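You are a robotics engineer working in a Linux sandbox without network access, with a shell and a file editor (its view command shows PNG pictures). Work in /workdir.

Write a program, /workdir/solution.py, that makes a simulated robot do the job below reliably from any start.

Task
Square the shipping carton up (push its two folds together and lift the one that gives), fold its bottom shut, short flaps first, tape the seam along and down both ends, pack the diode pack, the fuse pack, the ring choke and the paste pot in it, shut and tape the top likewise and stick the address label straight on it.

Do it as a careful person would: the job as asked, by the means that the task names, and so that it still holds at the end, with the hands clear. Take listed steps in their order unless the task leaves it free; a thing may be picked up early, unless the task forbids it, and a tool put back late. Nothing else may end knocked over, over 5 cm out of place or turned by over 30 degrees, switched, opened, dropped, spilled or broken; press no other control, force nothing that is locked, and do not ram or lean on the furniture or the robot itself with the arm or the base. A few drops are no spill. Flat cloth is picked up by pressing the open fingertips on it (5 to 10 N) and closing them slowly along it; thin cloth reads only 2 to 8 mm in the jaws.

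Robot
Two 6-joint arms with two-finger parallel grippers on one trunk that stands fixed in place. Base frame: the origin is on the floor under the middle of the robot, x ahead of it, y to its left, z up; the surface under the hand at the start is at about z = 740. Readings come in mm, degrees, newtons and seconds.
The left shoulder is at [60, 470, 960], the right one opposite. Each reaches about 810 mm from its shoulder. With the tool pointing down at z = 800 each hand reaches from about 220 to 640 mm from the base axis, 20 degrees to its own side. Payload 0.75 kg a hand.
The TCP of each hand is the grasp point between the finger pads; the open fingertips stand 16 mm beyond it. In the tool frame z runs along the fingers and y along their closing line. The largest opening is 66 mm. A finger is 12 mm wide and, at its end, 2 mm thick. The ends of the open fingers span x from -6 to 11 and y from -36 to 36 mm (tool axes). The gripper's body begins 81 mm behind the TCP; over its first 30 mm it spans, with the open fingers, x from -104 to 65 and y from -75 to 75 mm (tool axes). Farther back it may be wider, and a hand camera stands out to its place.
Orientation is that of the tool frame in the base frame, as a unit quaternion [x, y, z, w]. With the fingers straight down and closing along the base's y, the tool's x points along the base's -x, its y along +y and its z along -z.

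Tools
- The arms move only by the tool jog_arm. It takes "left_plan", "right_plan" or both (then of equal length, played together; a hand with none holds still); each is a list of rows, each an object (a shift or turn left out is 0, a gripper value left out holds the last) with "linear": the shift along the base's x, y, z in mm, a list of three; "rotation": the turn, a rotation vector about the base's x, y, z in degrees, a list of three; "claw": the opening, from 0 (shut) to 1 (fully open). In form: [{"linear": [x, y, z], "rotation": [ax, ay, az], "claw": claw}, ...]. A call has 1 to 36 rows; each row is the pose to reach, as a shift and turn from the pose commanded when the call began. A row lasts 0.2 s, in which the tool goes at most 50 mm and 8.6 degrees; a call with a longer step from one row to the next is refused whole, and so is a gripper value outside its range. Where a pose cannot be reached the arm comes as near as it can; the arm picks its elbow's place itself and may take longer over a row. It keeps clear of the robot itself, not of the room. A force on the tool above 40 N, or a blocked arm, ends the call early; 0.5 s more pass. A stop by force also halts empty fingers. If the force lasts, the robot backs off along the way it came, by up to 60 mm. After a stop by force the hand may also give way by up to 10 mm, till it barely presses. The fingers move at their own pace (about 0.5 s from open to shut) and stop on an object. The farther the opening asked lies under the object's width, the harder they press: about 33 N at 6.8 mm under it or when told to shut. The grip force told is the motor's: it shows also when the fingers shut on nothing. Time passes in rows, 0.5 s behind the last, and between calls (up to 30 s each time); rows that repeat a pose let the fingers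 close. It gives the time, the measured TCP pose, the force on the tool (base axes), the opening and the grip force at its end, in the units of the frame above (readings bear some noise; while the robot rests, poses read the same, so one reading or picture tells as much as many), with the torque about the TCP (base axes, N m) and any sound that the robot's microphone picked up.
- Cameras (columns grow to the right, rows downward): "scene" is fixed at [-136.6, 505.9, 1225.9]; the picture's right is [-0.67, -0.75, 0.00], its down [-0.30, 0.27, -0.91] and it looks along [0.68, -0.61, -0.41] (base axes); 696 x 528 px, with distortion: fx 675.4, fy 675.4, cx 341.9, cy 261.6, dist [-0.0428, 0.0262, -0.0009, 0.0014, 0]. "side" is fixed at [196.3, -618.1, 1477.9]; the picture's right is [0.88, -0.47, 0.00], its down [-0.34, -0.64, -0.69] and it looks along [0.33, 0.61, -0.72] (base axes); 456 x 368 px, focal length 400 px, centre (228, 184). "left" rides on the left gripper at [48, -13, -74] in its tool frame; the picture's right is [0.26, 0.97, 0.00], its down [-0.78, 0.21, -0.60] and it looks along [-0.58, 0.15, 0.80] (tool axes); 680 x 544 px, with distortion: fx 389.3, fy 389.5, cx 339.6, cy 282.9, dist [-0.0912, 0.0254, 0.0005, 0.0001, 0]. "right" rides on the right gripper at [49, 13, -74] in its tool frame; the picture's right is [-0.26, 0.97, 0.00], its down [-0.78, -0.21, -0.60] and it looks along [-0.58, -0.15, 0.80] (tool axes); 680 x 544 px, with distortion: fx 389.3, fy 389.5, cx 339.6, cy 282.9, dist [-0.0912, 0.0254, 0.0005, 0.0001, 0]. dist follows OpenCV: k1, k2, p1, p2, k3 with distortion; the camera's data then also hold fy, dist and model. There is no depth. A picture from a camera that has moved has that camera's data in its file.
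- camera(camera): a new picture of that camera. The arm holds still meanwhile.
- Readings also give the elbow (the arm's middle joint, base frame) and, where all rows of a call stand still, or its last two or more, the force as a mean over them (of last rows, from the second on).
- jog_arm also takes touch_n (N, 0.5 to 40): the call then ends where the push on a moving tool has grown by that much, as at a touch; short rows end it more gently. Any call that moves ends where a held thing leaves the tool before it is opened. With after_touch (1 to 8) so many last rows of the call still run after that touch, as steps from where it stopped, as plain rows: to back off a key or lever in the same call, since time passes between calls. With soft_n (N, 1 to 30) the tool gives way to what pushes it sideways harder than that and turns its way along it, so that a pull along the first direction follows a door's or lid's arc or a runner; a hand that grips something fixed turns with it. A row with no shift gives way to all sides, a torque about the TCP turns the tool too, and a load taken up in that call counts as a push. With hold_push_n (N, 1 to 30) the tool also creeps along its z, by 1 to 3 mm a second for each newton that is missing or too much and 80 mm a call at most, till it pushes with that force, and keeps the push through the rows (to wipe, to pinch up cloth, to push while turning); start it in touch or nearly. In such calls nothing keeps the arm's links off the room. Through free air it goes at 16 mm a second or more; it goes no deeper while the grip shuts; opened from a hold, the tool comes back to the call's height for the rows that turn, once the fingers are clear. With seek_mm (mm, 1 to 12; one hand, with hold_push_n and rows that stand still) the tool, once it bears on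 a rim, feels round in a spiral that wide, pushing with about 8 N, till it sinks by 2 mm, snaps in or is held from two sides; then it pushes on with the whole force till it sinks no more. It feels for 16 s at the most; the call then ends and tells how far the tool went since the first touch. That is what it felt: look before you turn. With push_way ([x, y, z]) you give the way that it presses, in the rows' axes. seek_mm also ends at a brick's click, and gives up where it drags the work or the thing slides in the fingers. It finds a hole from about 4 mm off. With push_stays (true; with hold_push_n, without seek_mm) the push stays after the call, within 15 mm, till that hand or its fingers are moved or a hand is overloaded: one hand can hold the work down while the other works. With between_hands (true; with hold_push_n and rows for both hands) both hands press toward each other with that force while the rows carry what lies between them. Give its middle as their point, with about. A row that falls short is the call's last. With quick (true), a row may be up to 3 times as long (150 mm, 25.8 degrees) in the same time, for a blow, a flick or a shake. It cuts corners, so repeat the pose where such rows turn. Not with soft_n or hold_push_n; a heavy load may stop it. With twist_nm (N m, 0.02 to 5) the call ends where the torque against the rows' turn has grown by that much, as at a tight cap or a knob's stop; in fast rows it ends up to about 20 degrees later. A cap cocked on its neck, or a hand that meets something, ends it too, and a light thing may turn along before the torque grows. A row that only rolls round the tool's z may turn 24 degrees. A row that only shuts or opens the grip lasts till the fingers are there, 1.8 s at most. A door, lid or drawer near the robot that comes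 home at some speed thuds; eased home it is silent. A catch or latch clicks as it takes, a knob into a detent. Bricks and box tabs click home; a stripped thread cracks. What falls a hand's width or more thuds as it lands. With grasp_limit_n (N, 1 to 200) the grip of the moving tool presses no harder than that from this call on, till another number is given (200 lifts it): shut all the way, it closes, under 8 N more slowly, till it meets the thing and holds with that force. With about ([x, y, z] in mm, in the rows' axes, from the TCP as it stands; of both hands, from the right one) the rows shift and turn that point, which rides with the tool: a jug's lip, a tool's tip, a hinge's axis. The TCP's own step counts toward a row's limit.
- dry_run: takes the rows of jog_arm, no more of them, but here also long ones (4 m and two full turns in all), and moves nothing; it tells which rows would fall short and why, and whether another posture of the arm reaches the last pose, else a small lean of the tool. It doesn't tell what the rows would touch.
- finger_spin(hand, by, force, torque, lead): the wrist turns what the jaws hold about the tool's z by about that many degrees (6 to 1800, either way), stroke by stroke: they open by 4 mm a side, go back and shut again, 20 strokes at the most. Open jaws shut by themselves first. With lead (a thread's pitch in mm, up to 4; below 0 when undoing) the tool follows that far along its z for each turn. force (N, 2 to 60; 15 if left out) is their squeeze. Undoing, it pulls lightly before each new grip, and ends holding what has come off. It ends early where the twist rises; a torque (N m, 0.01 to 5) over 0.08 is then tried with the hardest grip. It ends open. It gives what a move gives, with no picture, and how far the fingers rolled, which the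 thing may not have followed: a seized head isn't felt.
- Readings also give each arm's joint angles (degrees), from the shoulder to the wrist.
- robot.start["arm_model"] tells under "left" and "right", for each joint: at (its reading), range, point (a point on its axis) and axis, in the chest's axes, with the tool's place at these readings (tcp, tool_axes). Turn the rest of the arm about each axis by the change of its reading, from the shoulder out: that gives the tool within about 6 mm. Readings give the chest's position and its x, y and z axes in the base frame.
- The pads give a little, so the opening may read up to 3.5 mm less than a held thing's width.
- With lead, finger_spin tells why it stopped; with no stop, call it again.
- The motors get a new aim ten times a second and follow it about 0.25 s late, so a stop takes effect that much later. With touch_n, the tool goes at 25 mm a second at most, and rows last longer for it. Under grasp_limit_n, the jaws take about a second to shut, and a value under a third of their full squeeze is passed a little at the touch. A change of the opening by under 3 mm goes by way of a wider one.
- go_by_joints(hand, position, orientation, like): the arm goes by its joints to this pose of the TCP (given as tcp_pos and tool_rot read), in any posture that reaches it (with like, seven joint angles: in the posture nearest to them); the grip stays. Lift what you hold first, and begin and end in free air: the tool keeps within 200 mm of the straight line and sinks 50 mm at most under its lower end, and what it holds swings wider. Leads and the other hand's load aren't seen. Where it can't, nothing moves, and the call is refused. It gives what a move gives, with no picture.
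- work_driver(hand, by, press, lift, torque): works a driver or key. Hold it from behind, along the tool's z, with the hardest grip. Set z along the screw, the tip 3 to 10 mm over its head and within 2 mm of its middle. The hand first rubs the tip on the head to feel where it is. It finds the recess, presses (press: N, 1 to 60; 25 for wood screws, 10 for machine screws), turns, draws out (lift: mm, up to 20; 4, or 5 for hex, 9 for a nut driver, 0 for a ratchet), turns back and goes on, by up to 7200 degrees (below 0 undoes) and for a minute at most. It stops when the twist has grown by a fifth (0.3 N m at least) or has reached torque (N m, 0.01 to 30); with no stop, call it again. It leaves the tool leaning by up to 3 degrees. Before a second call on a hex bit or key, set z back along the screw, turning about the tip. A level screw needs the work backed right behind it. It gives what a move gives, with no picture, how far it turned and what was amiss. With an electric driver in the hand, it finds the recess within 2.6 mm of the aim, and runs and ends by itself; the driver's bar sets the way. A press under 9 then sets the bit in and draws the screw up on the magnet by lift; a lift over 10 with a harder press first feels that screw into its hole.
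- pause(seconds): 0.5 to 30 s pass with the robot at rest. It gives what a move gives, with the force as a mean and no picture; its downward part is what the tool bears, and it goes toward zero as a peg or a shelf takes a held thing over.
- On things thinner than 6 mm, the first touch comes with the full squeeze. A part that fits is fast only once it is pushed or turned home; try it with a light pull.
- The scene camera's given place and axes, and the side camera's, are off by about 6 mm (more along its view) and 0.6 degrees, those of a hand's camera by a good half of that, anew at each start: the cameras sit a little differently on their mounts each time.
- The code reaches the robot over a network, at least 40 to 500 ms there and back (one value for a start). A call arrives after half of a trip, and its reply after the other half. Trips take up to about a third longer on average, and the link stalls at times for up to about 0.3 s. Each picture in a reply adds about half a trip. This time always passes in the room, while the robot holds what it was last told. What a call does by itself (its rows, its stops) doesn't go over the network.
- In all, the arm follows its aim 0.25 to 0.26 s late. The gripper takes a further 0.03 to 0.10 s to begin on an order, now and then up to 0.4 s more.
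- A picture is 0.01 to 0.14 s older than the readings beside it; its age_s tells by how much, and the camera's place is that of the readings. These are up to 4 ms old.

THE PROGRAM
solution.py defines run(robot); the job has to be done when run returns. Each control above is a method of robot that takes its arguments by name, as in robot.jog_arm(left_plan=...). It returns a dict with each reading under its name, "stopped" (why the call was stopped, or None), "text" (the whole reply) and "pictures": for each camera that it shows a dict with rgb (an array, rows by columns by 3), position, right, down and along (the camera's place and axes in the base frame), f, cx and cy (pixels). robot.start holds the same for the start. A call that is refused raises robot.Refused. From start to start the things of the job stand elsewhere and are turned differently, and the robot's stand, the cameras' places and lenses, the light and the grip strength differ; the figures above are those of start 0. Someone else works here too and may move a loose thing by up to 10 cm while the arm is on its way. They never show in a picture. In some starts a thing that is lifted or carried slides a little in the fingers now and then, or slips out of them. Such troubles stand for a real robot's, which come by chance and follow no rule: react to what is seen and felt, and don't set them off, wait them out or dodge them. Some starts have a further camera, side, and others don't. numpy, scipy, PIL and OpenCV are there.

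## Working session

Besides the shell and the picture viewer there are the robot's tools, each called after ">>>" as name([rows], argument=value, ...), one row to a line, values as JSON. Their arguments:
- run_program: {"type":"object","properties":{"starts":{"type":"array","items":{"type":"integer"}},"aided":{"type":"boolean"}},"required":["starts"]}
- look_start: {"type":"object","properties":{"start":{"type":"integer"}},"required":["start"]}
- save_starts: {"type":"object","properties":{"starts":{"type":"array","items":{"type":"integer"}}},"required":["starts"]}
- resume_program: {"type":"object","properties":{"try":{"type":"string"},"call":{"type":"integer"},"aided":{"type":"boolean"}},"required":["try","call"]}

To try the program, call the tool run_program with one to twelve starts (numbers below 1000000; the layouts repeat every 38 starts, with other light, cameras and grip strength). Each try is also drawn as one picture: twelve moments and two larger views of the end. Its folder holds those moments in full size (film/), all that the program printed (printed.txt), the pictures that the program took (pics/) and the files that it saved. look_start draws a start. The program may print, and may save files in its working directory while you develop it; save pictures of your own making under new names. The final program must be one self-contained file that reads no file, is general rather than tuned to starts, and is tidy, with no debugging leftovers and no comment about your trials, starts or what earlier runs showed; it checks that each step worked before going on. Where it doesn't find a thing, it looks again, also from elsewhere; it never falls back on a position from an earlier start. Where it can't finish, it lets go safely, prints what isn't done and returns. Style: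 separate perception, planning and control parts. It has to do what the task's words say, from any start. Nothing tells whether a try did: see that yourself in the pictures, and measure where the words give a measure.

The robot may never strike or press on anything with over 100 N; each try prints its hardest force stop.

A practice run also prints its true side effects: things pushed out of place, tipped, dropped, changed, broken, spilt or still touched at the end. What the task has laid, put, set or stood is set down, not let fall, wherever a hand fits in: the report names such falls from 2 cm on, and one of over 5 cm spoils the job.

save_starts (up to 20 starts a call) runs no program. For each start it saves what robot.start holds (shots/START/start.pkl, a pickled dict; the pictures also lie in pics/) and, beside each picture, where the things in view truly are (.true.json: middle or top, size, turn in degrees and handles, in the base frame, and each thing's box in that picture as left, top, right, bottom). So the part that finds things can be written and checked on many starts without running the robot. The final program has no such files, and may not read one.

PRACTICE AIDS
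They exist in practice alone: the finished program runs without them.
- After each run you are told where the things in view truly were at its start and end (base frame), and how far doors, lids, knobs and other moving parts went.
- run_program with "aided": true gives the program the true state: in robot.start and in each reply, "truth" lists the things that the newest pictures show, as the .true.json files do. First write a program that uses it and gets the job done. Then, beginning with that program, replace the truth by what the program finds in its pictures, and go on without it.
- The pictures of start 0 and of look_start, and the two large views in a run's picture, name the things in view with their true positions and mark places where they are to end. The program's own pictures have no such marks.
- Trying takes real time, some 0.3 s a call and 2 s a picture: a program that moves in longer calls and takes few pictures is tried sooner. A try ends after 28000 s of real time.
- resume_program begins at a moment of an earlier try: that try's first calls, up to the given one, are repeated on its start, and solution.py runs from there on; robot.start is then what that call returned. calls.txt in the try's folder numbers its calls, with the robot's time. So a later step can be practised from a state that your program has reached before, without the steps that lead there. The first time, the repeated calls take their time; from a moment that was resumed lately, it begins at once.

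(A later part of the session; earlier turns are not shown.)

```bash
cd /workdir && ls && wc -l prog/*
```

```text
ba1.py
ba2.py
ba3.py
ba4.py
build.py
chk.py
cr.py
dev.py
dry.py
ed.py
fake.py
g1.py
g2.py
g3.py
g4.py
g5.py
g6.py
hull.py
o.sh
off.py
pics
prog
prog_72
py
runs
shots
show.py
sn.py
solution.py
src
start0
sv.py
t.sh
tmp
tools.py
   211 prog/a_geometry.py
   270 prog/b_models.py
   445 prog/c_perception.py
   169 prog/d_planning.py
   786 prog/d_stages.py
   246 prog/e_control.py
   894 prog/f_job.py
  3021 total
```

```bash
cd /workdir && cat prog/d_stages.py
```

```text
from d_planning import *


# ======================================================================================
# Planning of the steps: where the carton is to stand, and how each hand meets it
# ======================================================================================

ENOUGH = 12.0
ROLLS = tuple(range(-180, 180, 30))
TIP = np.array([(x, y, 16.0) for x in (-2, 8) for y in (-2, 2)])
SHANK = np.array([(x, y, 0.0) for x in (-6, 11) for y in (-8, 8)])


@dataclass
class Plan:
    """For each hand a function that gives its pose, and how safe the whole is; below 0 it is not."""
    score: float
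    tools: dict

    def poses(self, *sample):
        return {hand: tool(*sample) for hand, tool in self.tools.items()}

    def ways(self, samples):
        return {hand: [tool(*sample) for sample in samples] for hand, tool in self.tools.items()}


@dataclass
class Wish:
    """One hand's part in a step: its pose as tool(value, *sample), and the values to choose from."""
    hand: str
    tool: object
    options: list
    gap: float = 0
    elbow: float = FREE_ELBOW
    load: np.ndarray = field(default_factory=lambda: NO_BALLS)
    standoff: float = STANDOFF


def plan_hands(scene, samples, cartons, *wishes, touched=('carton', 'table')):
    """Chooses for one hand after the other. cartons holds the carton's state at each sample, or is None."""
    fixed = scene.only(*(name for name in touched if name != 'carton' and name not in scene.goods))
    near = [fixed + (carton.blocks() if carton else []) for carton in cartons or [None] * len(samples)]
    plan, other = Plan(AMPLE, {}), None
    for wish in wishes:
        reach = Reach(wish.hand, scene.blocks(*touched), near, wish.gap, wish.load, wish.elbow, other)
        score, plan.tools[wish.hand] = reach.best(wish.tool, samples, wish.options, wish.standoff)
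        plan.score = min(plan.score, score)
        if score < -20:
            return Plan(score, {rest.hand: functools.partial(rest.tool, rest.options[0][1]) for rest in wishes} | plan.tools)
        balls = np.vstack([finger_balls(round(wish.gap)), wish.load, body_balls(wish.hand)])
        other = [arm_balls(wish.hand, joints, balls) for joints in postures(wish.hand, plan.ways(samples)[wish.hand])]
    return plan


@functools.cache
def stances(azimuths, leans, rolls=ROLLS):
    """Tool axes to choose from, each with a cost; the first azimuth and the first lean cost nothing."""
    return [(abs(azimuth - azimuths[0]) / 20 + abs(lean - leans[0]) / 6, leaning(azimuth, lean, roll))
            for azimuth in azimuths for lean in leans for roll in rolls]


def lowest(tool):
    return apply(tool, TIP)[:, 2].min()


def uppermost(tool, gap):
    """The height of the higher fingertip."""
    return lowest(tool) + gap / 2 * abs(tool[2, 1])


def toward_shoulder(hand, point):
    return atan2(*(SHOULDER[hand] - point)[1::-1])


def clearance(scene, cartons):
    """The least distance between the carton, in any of these states, and the other things or the bench's edge."""
    points = np.array([carton.points() for carton in cartons])
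    gaps = block_gaps(points, 0, scene.blocks('carton', 'table', 'stand'))
    inward = (points - scene.edge[:3, 3]) @ scene.edge[:3, 0]
    return np.minimum(gaps, np.where(points[..., 2] < scene.table + 5, inward + 15, np.inf).min(1))


def gap_score(gap):
    """Things that overlap lack more than can be forgiven."""
    return gap if gap > 0 else gap + GRAZING


def room_score(scene, *cartons):
    return gap_score(clearance(scene, cartons).min())


def passage(scene, way):
    """The clearance along a way; as much as is lacking at its start is forgiven until it has left there."""
    gaps = clearance(scene, way)
    return gap_score((gaps + max(ENOUGH - gaps[0], 0) * np.linspace(1.5, 0, len(way)).clip(0, 1)).min())


def slides(start, goal):
    """Ways over the bench: shifting and turning at once, shifting first, or turning first."""
    swing, shift = wrap(yaw_of(goal.frame) - yaw_of(start.frame)), goal.middle - start.middle
    even = np.linspace(0, 1, 7)
    early, late = (2 * even).clip(0, 1), (2 * even - 1).clip(0, 1)
    return [[start.moved(along * shift, around * swing) for along, around in zip(*shares)]
            for shares in ((even, even), (early, late), (late, early))]


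def best_slide(scene, start, goal):
    best = (-np.inf, None)
    for way in slides(start, goal):
        if best[0] < ENOUGH:
            best = max(best, (passage(scene, way), way), key=lambda pair: pair[0])
    return best


def best_place(carton, seeds, scores, moving=4.0):
    """Where the least of scores(carton there) is highest; any move from the present place has a cost.

    seeds are rows of x, y and yaw for the carton's middle. Returns that score and the carton there.
    """
    here = np.append(carton.middle[:2], yaw_of(carton.frame))
    best = {'value': -np.inf}

    def consider(place):
        change = place - here
        there = carton.moved(np.append(change[:2], 0), change[2]) if change.any() else carton
        cost = moving * change.any() + np.hypot(*change[:2]) / 150 + abs(change[2]) / 60
        score = ENOUGH
        for part in itertools.chain([ENOUGH], scores(there)):
            score = min(score, part)
            value = score - cost - 30 * (score < 0)
            if value <= best['value']:
                return False
        best.update(value=value, score=score, carton=there, place=place)
        return True

    consider(here)
    for offset in ((0, 0, 0), (0, 30, 0), (25, 0, 10), (25, 30, 0), (-12, 15, -10)):
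        for seed in seeds:
            consider(np.add(seed, offset, dtype=float))
        for size in (1, 0.5):
            steps = size * np.vstack([np.diag((24, 24, 10)), np.diag((-24, -24, -10))])
            for _ in range(6):
                if not any(consider(best['place'] + step) for step in steps):
                    break
        if best['score'] >= 0 or not seeds:
            break
    return best['score'], best['carton']


def grid(xs, ys, yaws):
    return list(itertools.product(xs, ys, yaws))


def plan_look(scene, hand, mount, other, point, azimuth, elevation, distance, steady):
    """A pose from which the hand's camera sees the point from about that side; if steady, at just that elevation."""
    screen = scene.carton if scene.carton and np.linalg.norm(point - scene.carton.middle) > 90 else None

    def sight(swing, rise):
        return heading(azimuth + swing) * cos(elevation + rise) + Z * sin(elevation + rise)

    def tool(value):
        swing, rise, far, roll = value
        ray = -sight(swing, rise)
        camera = axes_from(ray, np.cross(ray, heading(azimuth + swing) - Z)) @ rot_z(roll) @ rot_x(-15)
        return pose(camera, point - ray * distance * far) @ inverse(mount)

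    @functools.cache
    def hidden(swing, rise):
        line = point + np.outer(np.linspace(0, 250, 11), sight(swing, rise))
        return screen is not None and block_gaps(line, 0, screen.blocks()) < 35

    options = [(abs(swing) / 8 + abs(rise) / 4 + abs(far - 1) * 20 + abs(roll) / 40 + 8 * hidden(swing, rise), (swing, rise, far, roll))
               for swing in (-50, -25, 0, 25, 50) for rise in ((0,) if steady else (-24, -12, 0, 12)) for far in (0.8, 1, 1.3, 1.7)
               for roll in (-90, -45, 0, 45, 90, 180)]
    score, tool = Reach(hand, scene.blocks(), gap=FULL_GAP, other=[other]).best(tool, [()], options)
    return Plan(score, {hand: tool})


def plan_retreat(scene, hand, tool, gap, load, other):
    """A pose a little farther from everything, or None if the hand is clear."""
    reach = Reach(hand, scene.blocks(), gap=gap, load=load, other=[other] * 2)
    if reach.margins([[tool]])[0] > ENOUGH:
        return None
    away = unit((tool[:3, 3] - (scene.carton.middle if scene.carton else SHOULDER[OTHER[hand]])) * (1, 1, 0) + 1e-6)
    goals = [shifted(tool, 45 * unit(way)) for way in (-tool[:3, 2], Z - tool[:3, 2], Z, away + Z, away, Z - SIDE[hand] * Y)]
    margins = reach.margins([[goal] for goal in goals]) + reach.margins([[blend(tool, goal, 0.4)] for goal in goals])
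    return goals[int(np.argmax(margins + (4, 3, 4, 0, 0, 0)))] if margins.max() > -60 else None


# ---- Making room. The left hand can only just reach the carton, and the label feeder may stand in its way.

ROOMY = 230.0    # a feeder this far to the left hinders nothing


def feeder_gap(scene, frames):
    """The least distance between the feeder at these frames and the other things or the bench's edge."""
    outline = np.array([(x, y, z) for x in (-1, 0, 1) for y in (-1, -0.5, 0, 0.5, 1) for z in (0.1, 1)]) * FEEDER_SIZE * (0.5, 0.5, 1)
    points = np.vstack([apply(frame, outline) for frame in frames])
    inward = (points - scene.edge[:3, 3]) @ scene.edge[:3, 0]
    return min(block_gaps(points, 0, scene.blocks('feeder', 'label', 'table')), inward.min() + 30)


def pushed_side(feeder, shift):
    """The outward azimuth of the side on which to push for that shift, and how far askew the push then is."""
    back = atan2(-shift[1], -shift[0])
    askew = wrap(back - yaw_of(feeder), 90)
    return back - askew, askew


def plan_shove(scene, shift):
    """Both open fingertips push the feeder through its middle; the tool takes the share of the shift, and how far it stays off."""
    side, askew = pushed_side(scene.feeder, shift)
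    half = np.abs(heading(side) @ scene.feeder[:3, :3]) @ FEEDER_SIZE / 2
    face = flat_pose(*scene.feeder[:3, 3] - unit(shift) * half / cos(askew) + 24 * Z, side)

    def tool(stance, share, out):
        return shifted(face @ touching(stance, out * X, X, FULL_GAP), share * shift)

    options = [(cost + abs(tilt) / 8, rot_x(tilt) @ stance) for tilt in (0, -12, 12) for cost, stance in stances((0,), (40, 30, 50, 60), (0, 180))]
    there = replace(scene, feeder=shifted(scene.feeder, shift), label=None)
    return max((plan_hands(there, [(0, 15), (0.5, 0), (1, 0)], None, Wish(hand, tool, options, FULL_GAP, 54, standoff=30),
                           touched=('table', 'feeder')) for hand in HANDS), key=lambda plan: plan.score)


def next_shift(feeder, home):
    """As much of the way home as one shove can safely give."""
    shift = (home - feeder)[:3, 3] * (1, 1, 0)
    side, askew = pushed_side(feeder, shift)
    way = -heading(side + np.clip(askew, -14, 14))
    return way * shift.dot(way) / np.ceil(shift.dot(way) / 130)


def room_shift(scene):
    """The shift that takes the feeder well to the left, about square to its side, or None."""
    def score(shift):
        there = replace(scene)
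        there.shift_feeder(shift)
        return min(feeder_gap(scene, [shifted(scene.feeder, share * shift) for share in (0.25, 0.5, 0.75, 1)]) + 4,
                   plan_shove(scene, shift).score, plan_peeling(there).score, 8)

    square = yaw_of(scene.feeder) + 90
    for length in np.arange(ROOMY - scene.feeder[1, 3], 40, -20):
        shift = max((length * heading(square + swing) for swing in (0, -8, 8, -16, 16)), key=score)
        if score(shift) > 0:
            return shift
    return None


def yielding_scores(scene, carton, home):
    yield clearance(replace(scene, feeder=home, label=None), [carton]).min() - 15


# ---- Squaring up. In the carton's footing the left fold lies at x = -100 and the right one at +240.

def plan_drag(scene, way, hands):
    """Fingertips that press on the flat carton and take it along; two of them stand well apart, so as to turn it."""
    def distance(hand, spot):
        return max(np.linalg.norm((apply(carton.footing(), spot) - SHOULDER[hand])[:2]) for carton in (way[0], way[-1]))

    def wish(hand, spots):
        def tool(value, carton):
            return touching(value[0], apply(carton.footing(), value[1]), Z)

        options = [(cost + max(distance(hand, spot) - 520, 0) / 25, (rot_z(toward_shoulder(hand, apply(way[0].footing(), spot))) @ stance, spot))
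                   for spot in spots for cost, stance in stances((0, -30, 30), (15, 30, 42, 52), (-180, -90, 0, 90))]
        return Wish(hand, tool, options)

    spots = np.array([(along, across, 10) for along in (-75, 0, 75, 150, 215) for across in (-80, 0, 80)], float)
    nearest = min(spots, key=lambda spot: distance('left', spot))
    wishes = {('right',): [wish('right', [spots[7]])],
              HANDS: [wish('left', [nearest]), wish('right', spots[np.linalg.norm(spots - nearest, axis=1) > 190])]}
    return plan_hands(scene, [(carton,) for carton in way[::2]], None, *wishes[hands])


def leading(stance):
    """The fingertip's corner that leads along -x, and its height above the lowest one."""
    corners_ = TIP @ stance.T
    index = np.argmin(corners_[:, 0] - 1e-3 * corners_[:, 2])
    return TIP[index], corners_[index, 2] - corners_[:, 2].min()


@functools.cache
def fold_stances(hand):
    """The folds lock unless a corner of the fingertip meets them at the height of the hinge."""
    leans, rises = {'left': ((24, 32, 40), (2.6, 4.8)), 'right': ((19, 25, 32), (0, 6))}[hand]
    return [(cost, stance) for cost, stance in stances((0, -20, 20, -40, 40), leans)
            if (SHANK @ stance.T)[:, 0].min() > (TIP @ stance.T)[:, 0].min() + 1 and rises[0] <= leading(stance)[1] <= rises[1]]


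def plan_opening(scene, carton):
    """The left fingertip rests on the bench at its fold; the right one follows the fold that rises."""
    footing = carton.footing()

    def left(stance, skew, out):
        corner, rise = leading(stance)
        return footing @ with_tip_at(rot_z(180) @ stance, np.array([-LENGTH / 2 - out, 0, rise]), corner)

    def right(stance, skew, out):
        fold = np.array([LENGTH / 2 + WIDTH * cos(skew) + out, 0, BOARD + 0.8 + WIDTH * sin(skew)])
        return footing @ with_tip_at(stance, fold, leading(stance)[0])

    samples = [(FLAT, 12), (FLAT, -5), (30, -5), (60, -5), (20, 20)]
    return plan_hands(scene, samples, [replace(carton, skew=skew) for skew, _ in samples],
                      Wish('left', left, fold_stances('left'), elbow=LOADED_ELBOW, standoff=30),
                      Wish('right', right, fold_stances('right'), standoff=30))


def plan_overbend(scene, carton):
    """The left fingertip pins a flap of the lowest wall; the right one leads the right wall past the square."""
    footing = carton.footing()

    def left(value, angle, radius, off):
        stance, along = value
        return footing @ touching(stance, np.array([along, -106, BOARD]), Z)

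    def right(stance, angle, radius, off):
        outward, normal = np.array([cos(angle), 0, sin(angle)]), np.array([sin(angle), 0, -cos(angle)])
        point = np.array([LENGTH / 2, -15, BOARD]) + radius * outward + off * normal
        return footing @ with_tip_at(stance, point, leading(stance)[0])

    pins = [(cost + (40 - along) / 15, (stance, along)) for along in (40, 5, -30)
            for cost, stance in stances((-115, -135), (52, 45, 58), (-90, -60, -30, 0, 30, 60, 90))]
    samples = [(10, 165, BOARD), (30, 133, 17), (60, 133, 7), (90, 133, BOARD), (135, 133, BOARD), (60, 150, 30)]
< truncated lines 324-503 >
...(180,)), 50, standoff=0),
                      Wish('left', astride_hinge(carton, LONG_FLAP['left']), stances((10, -5, 25), (44, 38, 50), (-90, 90)), FULL_GAP))


def plan_second_long_flap(scene, carton, left):
    """The right hand folds its long flap while the left, at the pose left, keeps the other one down."""
    samples = [(0, 20), (0, 0), (45, 0), (90, 0), (45, 0)]
    cartons = [replace(carton, up=(90, 90, 90, angle)) for angle, _ in samples]
    return plan_hands(scene, samples, cartons, Wish('left', lambda *_: left, [(0, None)], standoff=0),
                      Wish('right', on_flap(carton, LONG_FLAP['right'], 56), stances((0, -25, 25), (35, 28, 42))))


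# ---- Taping. The roller runs toward the robot; a station is its place along the seam, its height
# above the top, and the gun's tilt toward the way it runs.

BENCH_GRIP = pose(axes_from(-Z, -X), (-197, 32, -11))   # as deep as the bench lets the fingers go
GUN_GRIP = pose(axes_from(-Z, -X), (-200, 32, -35))     # deep enough for the roller's push not to pry the jaws open
STANDING_TILT = -41                                     # the gun stands by itself, on its roller and its roll
HANGING = 65                                            # the roller's height above the bench while the gun is carried
NOSE = np.array([(ROLLER * cos(a), ROLLER * sin(a), -GUN_HALF) for a in range(0, 360, 10)])


def gun_on_nose(table, foot, yaw, pitch):
    """The gun with its handle raised by pitch and its roller on the bench."""
    rotation = rot_z(yaw) @ rot_y(pitch)
    return pose(rotation, np.append((foot + GUN_HALF * rotation[:, 2])[:2], table - (NOSE @ rotation.T)[:, 2].min()))


def plan_raising(scene, gun):
    """The gun would pivot in the jaws if lifted level, so it is drawn up on its nose; the tool takes the share of that way."""
    def tool(value, share):
        foot, yaw = value
        drawn = np.interp(share, (0.07, 0.75), (0, 1))
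        bearing = np.interp(share, (0, 0.2, 0.65, 1), (0, 3.5, 3.5, 0))
        return gun_on_nose(scene.table - bearing, (1 - drawn) * gun[:3, 3] + drawn * foot,
                           yaw_of(gun) + drawn * (yaw - yaw_of(gun)), 90 * share) @ BENCH_GRIP

    options = [(np.linalg.norm((x, y) - gun[:2, 3]) / 60 + abs(yaw + 90) / 15, (np.array([x, y, 0]), yaw))
               for x in (400, 450, 500) for y in (-380, -430, -480, -530) for yaw in (-90, -110, -70)]
    load = moved_balls(inverse(BENCH_GRIP), GUN_BALLS[GUN_BALLS[:, 0] < -60])
    return plan_hands(replace(scene, gun=None), [(share,) for share in (0, 0.25, 0.5, 0.75, 1)], None,
                      Wish('right', tool, options, 30, 54, load, 0), touched=('table',))


def plan_standing(scene, near):
    """Where the gun can be stood up and taken anew; the tool takes the gun's tilt, its height and the grip."""
    def tool(value, tilt, height, grip):
        foot, yaw = value
        return pose(rot_z(yaw) @ rot_y(90) @ rot_z(tilt), (*foot, scene.table + ROLLER + height)) @ grip

    options = [(np.linalg.norm((x, y) - near[:2]) / 60 + abs(yaw + 110) / 15, ((x, y), yaw))
               for x in (375, 400, 430) for y in (-380, -430, -480, -530) for yaw in (-110, -130)]
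    samples = [(0, HANGING, BENCH_GRIP), (STANDING_TILT, 0, BENCH_GRIP), (STANDING_TILT, 0, GUN_GRIP)]
    return plan_hands(replace(scene, gun=None), samples, None, Wish('right', tool, options, 44, LOADED_ELBOW, load_balls('gun', BENCH_GRIP), 0),
                      touched=('table',))


def seam_frame(carton):
    return carton.frame @ flat_pose(0, 0, OUTER[2], 180)


def gun_at(carton, along, height, tilt):
    return seam_frame(carton) @ pose(rot_z(90) @ rot_y(90) @ rot_z(tilt), (along, 0, height))


def gun_wrench(tool, force):
    """What the hand has to bear for the gun's weight and for a force at its roller."""
    gun, tcp, weight = tool @ inverse(GUN_GRIP), tool[:3, 3], GUN_WEIGHT * Z
    moment = np.cross(gun[:3, 3] - tcp, force) + np.cross(apply(gun, GUN_MIDDLE) - tcp, weight)
    return np.append(force + 1.4 * weight, moment / 1000)


def roller_force(tool, moment, way):
    """How hard the roller presses that way, told by the moment about the fingers, which reads truest."""
    idle, loaded = (gun_wrench(tool, force)[3:] @ tool[:3, 2] for force in (0 * way, way))
    return (-moment @ tool[:3, 2] - idle) / (loaded - idle)


def gun_way(scene, start, goal, load):
    """Poses for straight moves, on which the gun keeps hanging as it does."""
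    def tool(corners_, leg, share):
        return blend(corners_[leg], corners_[leg + 1], share)

    top = max(start[2, 3], goal[2, 3])
    options = [(rise / 30 + abs(late - 0.5) * 2, (start, shifted(via, Z * (top + rise - via[2, 3])), goal)) for rise in (0, 40, 80)
               for late in (0, 0.5, 1) for via in (blend(start, goal, late), pose(blend(start, goal, 0.5)[:3, :3], (start[0, 3], goal[1, 3], 0)),
                                                   pose(blend(start, goal, 0.5)[:3, :3], (goal[0, 3], start[1, 3], 0)))]
    samples = [(0, 0.33), (0, 0.67), (0, 1), (1, 0.33), (1, 0.67)]
    _, best = Reach('right', scene.blocks(), gap=22, load=load, elbow=54).best(tool, samples, options)
    return [best(0, 1), goal]


def plan_taping(scene, carton):
    """The right hand's tool takes a station and the share of the last tilt; the left one presses and braces."""
    def right(last_tilt, along, height, share, aside=0):
        return shifted(gun_at(carton, along, height, 5 + share * (last_tilt - 5)) @ GUN_GRIP, -aside * carton.frame[:3, 1])

    stations = [(-140, -45, 0, 110), (-135, -45, 0), (-112, 24, 0), (-5, 13, 0), (94, 13, 0.1), (118, 20, 1),
                (131, 8, 1), (116, -46, 1), (150, -30, 0.3), (170, 60, 0.1)]
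    gun = Wish('right', right, [(0, 70), (2, 64), (6, 58), (10, 52)], 22, LOADED_ELBOW, moved_balls(inverse(GUN_GRIP), GUN_BALLS), 0)
    return plan_hands(replace(scene, gun=None), stations, None, gun, touched=('carton',))


def plan_pressing(scene, carton, taping, bracing):
    """The left hand straddles the seam until the tape holds, then braces the carton beside the seam."""
    spot, gap = ((-10, 52), 0) if bracing else ((-52, 0), FULL_GAP)
    stations = [(-5, 13, 0), (45, 13, 0.05), (94, 13, 0.1), (116, -46, 1)] if bracing else [(-112, 24, 0), (-5, 13, 0)]

    def left(stance, *_):
        return carton.frame @ touching(stance, np.append(spot, OUTER[2]), Z)

    options = stances((90, 70, 110), (45, 38, 52), (180, 120, -120, 0)) if bracing else stances((140, 125, 160), (38, 30, 46), (180, 0))
    gun = Wish('right', lambda _, *station: taping.tools['right'](*station), [(0, None)], 22,
               load=moved_balls(inverse(GUN_GRIP), GUN_BALLS), standoff=0)
    return plan_hands(replace(scene, gun=None), stations, [replace(carton, up=SHUT)] * len(stations), gun, Wish('left', left, options, gap))


def plan_shutting(scene, carton, left):
    """The right hand straddles the seam and shuts both long flaps, so that the left one can take the pose left."""
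    def right(stance, height):
        return carton.frame @ touching(stance, np.array([58, 0, OUTER[2] + height]), Z)

    return plan_hands(scene, [(0,), (25,), (48,), (70,)], None, Wish('left', lambda *_: left, [(0, None)], FULL_GAP, standoff=0),
                      Wish('right', right, stances((0, 180), (0, 10, 20), (0, 180)), FULL_GAP, standoff=0))


def taping_scores(scene, carton):
    taping = plan_taping(scene, carton)
    yield taping.score
    for bracing in (True, False):
        pressing = plan_pressing(scene, carton, taping, bracing)
        yield pressing.score + 4
    yield plan_shutting(scene, carton, pressing.tools['left']()).score + 4


def long_flap_scores(scene, carton):
    yield room_score(scene, carton)
    yield from taping_scores(scene, carton)
    first = plan_first_long_flap(scene, carton)
    yield first.score
    yield plan_second_long_flap(scene, carton, first.tools['left'](90, 0, 0)).score


# ---- Packing. The left hand brings each good from the tray to a spot on the bench; the right one,
# which can lean so as to pass between the flaps, puts it in. A good's frame has x along its length.

SLOTS = {'diode pack': (32, 26), 'ring choke': (22, -43), 'fuse pack': (-32, 36), 'paste pot': (-37, -43)}
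PACKING_LEAN = 30


def grip_of(name, lean, roll, height, offset=0):
    """The tool in the good's frame: jaws level and across it, the wrist leaning toward +x, the tip at that height."""
    middle = (height + GOODS[name][2]) / 2
    return with_tip_at(leaning(0, lean, roll), np.array([offset - (middle - height) * sin(lean) / cos(lean), 0, height]))


def turned_goods(name, frame):
    """The frames that look alike to the hand."""
    return [frame @ flat_pose(0, 0, 0, yaw) for yaw in range(0, 360, 20 if name in ROUND else 180)]


def plan_taking(scene, hand, name, frame, grips):
    """The tool takes a height above the good. Jaws may come in askew, as the good turns into them."""
    def tool(value, height):
        return shifted(value[0], height * Z)

    if not grips:
        return Plan(-99, {}), None
    askew = [(0, WORLD)] if name in ROUND else [(abs(yaw) / 4 + abs(tilt) / 2 + (shift > 0) * 2, pose(rot_z(yaw) @ rot_x(tilt), shift * X))
                                                for yaw in (0, -10, 10, -17, 17) for tilt in (0, -8, 8, -16, 16) for shift in (0, 12)]
    centre = pose(None, GOODS[name][2] / 2 * Z)
    options = [(cost + extra, (turned @ centre @ twist @ inverse(centre) @ grip, grip)) for cost, grip in grips
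               for turned in turned_goods(name, frame) for extra, twist in askew]
    others = replace(scene, goods={other: place for other, place in scene.goods.items() if other != name})
    touched = ('table',) + ('tray',) * (scene.tray is not None)
    plan = plan_hands(others, [(0,), (50,)], None, Wish(hand, tool, options, taking_gap(name), STRETCHED_ELBOW), touched=touched)
    return plan, plan.tools[hand].args[0][1]


def taking_gap(name):
    return min(GOODS[name][1] + 20, FULL_GAP) if name in GOODS else 20


def handover_spots(scene, name):
    """Frames on the bench with room for a good and for the right hand that takes it, each with a cost."""
    spots = [(abs(y + 90) / 100, flat_pose(x, y, scene.table, toward_shoulder('left', np.array([x, y, 0])) + swing))
             for x in (scene.edge[0, 3] + 65, 400, 460, 520) for y in (-20, -60, -100, -140, -180) for swing in (0, -25)]
    frames, blocks = np.array([frame for _, frame in spots]), scene.blocks('table', name)
    reach = Reach('right', blocks, gap=FULL_GAP)
    grip = packing_grip('ring choke')
    room = np.maximum(*(reach.margins((frames @ turned @ grip)[:, None]) for turned in (WORLD, flat_pose(0, 0, 0, 180))))
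    return list(itertools.compress(spots, (room > 10) & (block_gaps(frames[:, None, :3, 3], 0, blocks) > 55)))


def plan_handover(scene, name, grips, hand='left'):
    """Where a hand sets a thing down; the tool takes a height above that place."""
    def tool(value, height):
        return shifted(value, height * Z)

    options = [(cost + extra, frame @ turned @ grip) for cost, frame in handover_spots(scene, name) for extra, grip in grips
               for turned in (WORLD, flat_pose(0, 0, 0, 180))[:1 + (hand == 'right' or name == 'label')]]
    if not options:
        return Plan(-99, {})
    return plan_hands(scene, [(0,), (50,)], None, Wish(hand, tool, options, FULL_GAP), touched=('table',))


def handover_grips(scene, name):
    """The left hand's grips on a good, each with a cost that also tells how well it can then be set down."""
    grips = [grip_of(name, lean, roll, 4 if name == 'ring choke' else 8) for lean in (18, 26, 34, 42, 50, 57) for roll in (0, 180)]
    scores = [plan_handover(scene, name, [(0, grip)]).score for grip in grips]
    return [(max(ENOUGH - score, 0) + index / 4, grip) for index, (score, grip) in enumerate(zip(scores, grips)) if score > 0]


def packing_grip(name):
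    """High on the good and toward its outer end, so that the gripper's body just passes over the long flap."""
    return grip_of(name, PACKING_LEAN, 0, 6 if name == 'ring choke' else 13, abs(SLOTS[name][1]) - 43)


def slot_of(carton, name):
    along, across = SLOTS[name]
    return carton.frame @ flat_pose(along, across, -SHORT_HINGE, -90 * np.sign(across))


def plan_placing(scene, carton, name):
    """The hand enters steeply and near the middle, and leans over once its camera is between the flaps.

    The tool takes the height above the slot.
    """
    along, across = SLOTS[name]
    grip, tilt = packing_grip(name), (abs(along) - 14) / 2

    def tool(_, height):
        steeper, inward, nearer = (np.interp(height, (0, 16, 36), shares) for shares in ((0, 6, 12), (0, 4, 8), (0, 0, 0.5)))
        rotation = rot_y(-np.sign(along) * tilt * (1 - nearer)) @ rot_z(-90 * np.sign(across))
        floor = -SHORT_HINGE + 4 + GOODS[name][1] / 2 * sin(tilt)
        tip = apply(pose(rotation, (along * (1 - nearer), across - np.sign(across) * inward, floor + height)) @ grip, FINGERTIP)
        return carton.frame @ with_tip_at(rotation @ rot_y(-steeper) @ grip[:3, :3], tip)

    return plan_hands(replace(scene, goods={}), [(170,), (36,), (0,)], None, Wish('right', tool, [(0, None)], FULL_GAP, standoff=0))


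def packing_scores(scene, carton, names):
    yield room_score(scene, carton)
    for name in names:
        yield plan_placing(scene, carton, name).score
    yield plan_handover(replace(scene, carton=carton), 'diode pack', [(0, grip_of('diode pack', 34, roll, 8)) for roll in (0, 180)]).score


# ---- Labelling. A label's frame has x from its free end toward its far end.

PEELING_GAP = 42.0    # the lower finger passes well under the label's edge


def label_grip(frame, along, height, tilt):
    return frame @ with_tip_at(axes_from((cos(tilt), 0, -sin(tilt)), Y), np.array([along, 0, height]))


def plan_peeling(scene):
    def tool(tilt):
        return label_grip(scene.label, 15 - LABEL_SIZE[0] / 2, 3, tilt)

    return plan_hands(scene, [()], None, Wish('left', tool, [(0, 50), (3, 54), (6, 58), (4, 46)], PEELING_GAP), touched=('label', 'feeder'))


def label_place(carton):
    return carton.frame @ pose(None, (0, 20, OUTER[2]))


def plan_laying(scene, carton):
    """The left hand lays the label down as it hangs; the right one dabs it. Each takes its own spot."""
    place = label_place(carton)

    def right(stance, _, spot):
        return touching(stance, apply(place, spot), Z)

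    samples = [((-20, 110, 40), (70, -70, 60)), ((-34, 35, 36), (70, -70, 60)), ((-42, 7, 35), (40, 0, 0)),
               ((-75, 14, 35), (40, 0, 0)), ((-110, 70, 35), (0, 0, 0))]
    return plan_hands(scene, samples, [carton] * 5, Wish('left', lambda _, station, spot: label_grip(place, *station), [(0, None)], 10, standoff=0),
                      Wish('right', right, stances((-130, -100, -70), (25, 15, 35))))


def labelling_scores(scene, carton):
    yield room_score(scene, carton)
    yield plan_laying(scene, carton).score
```

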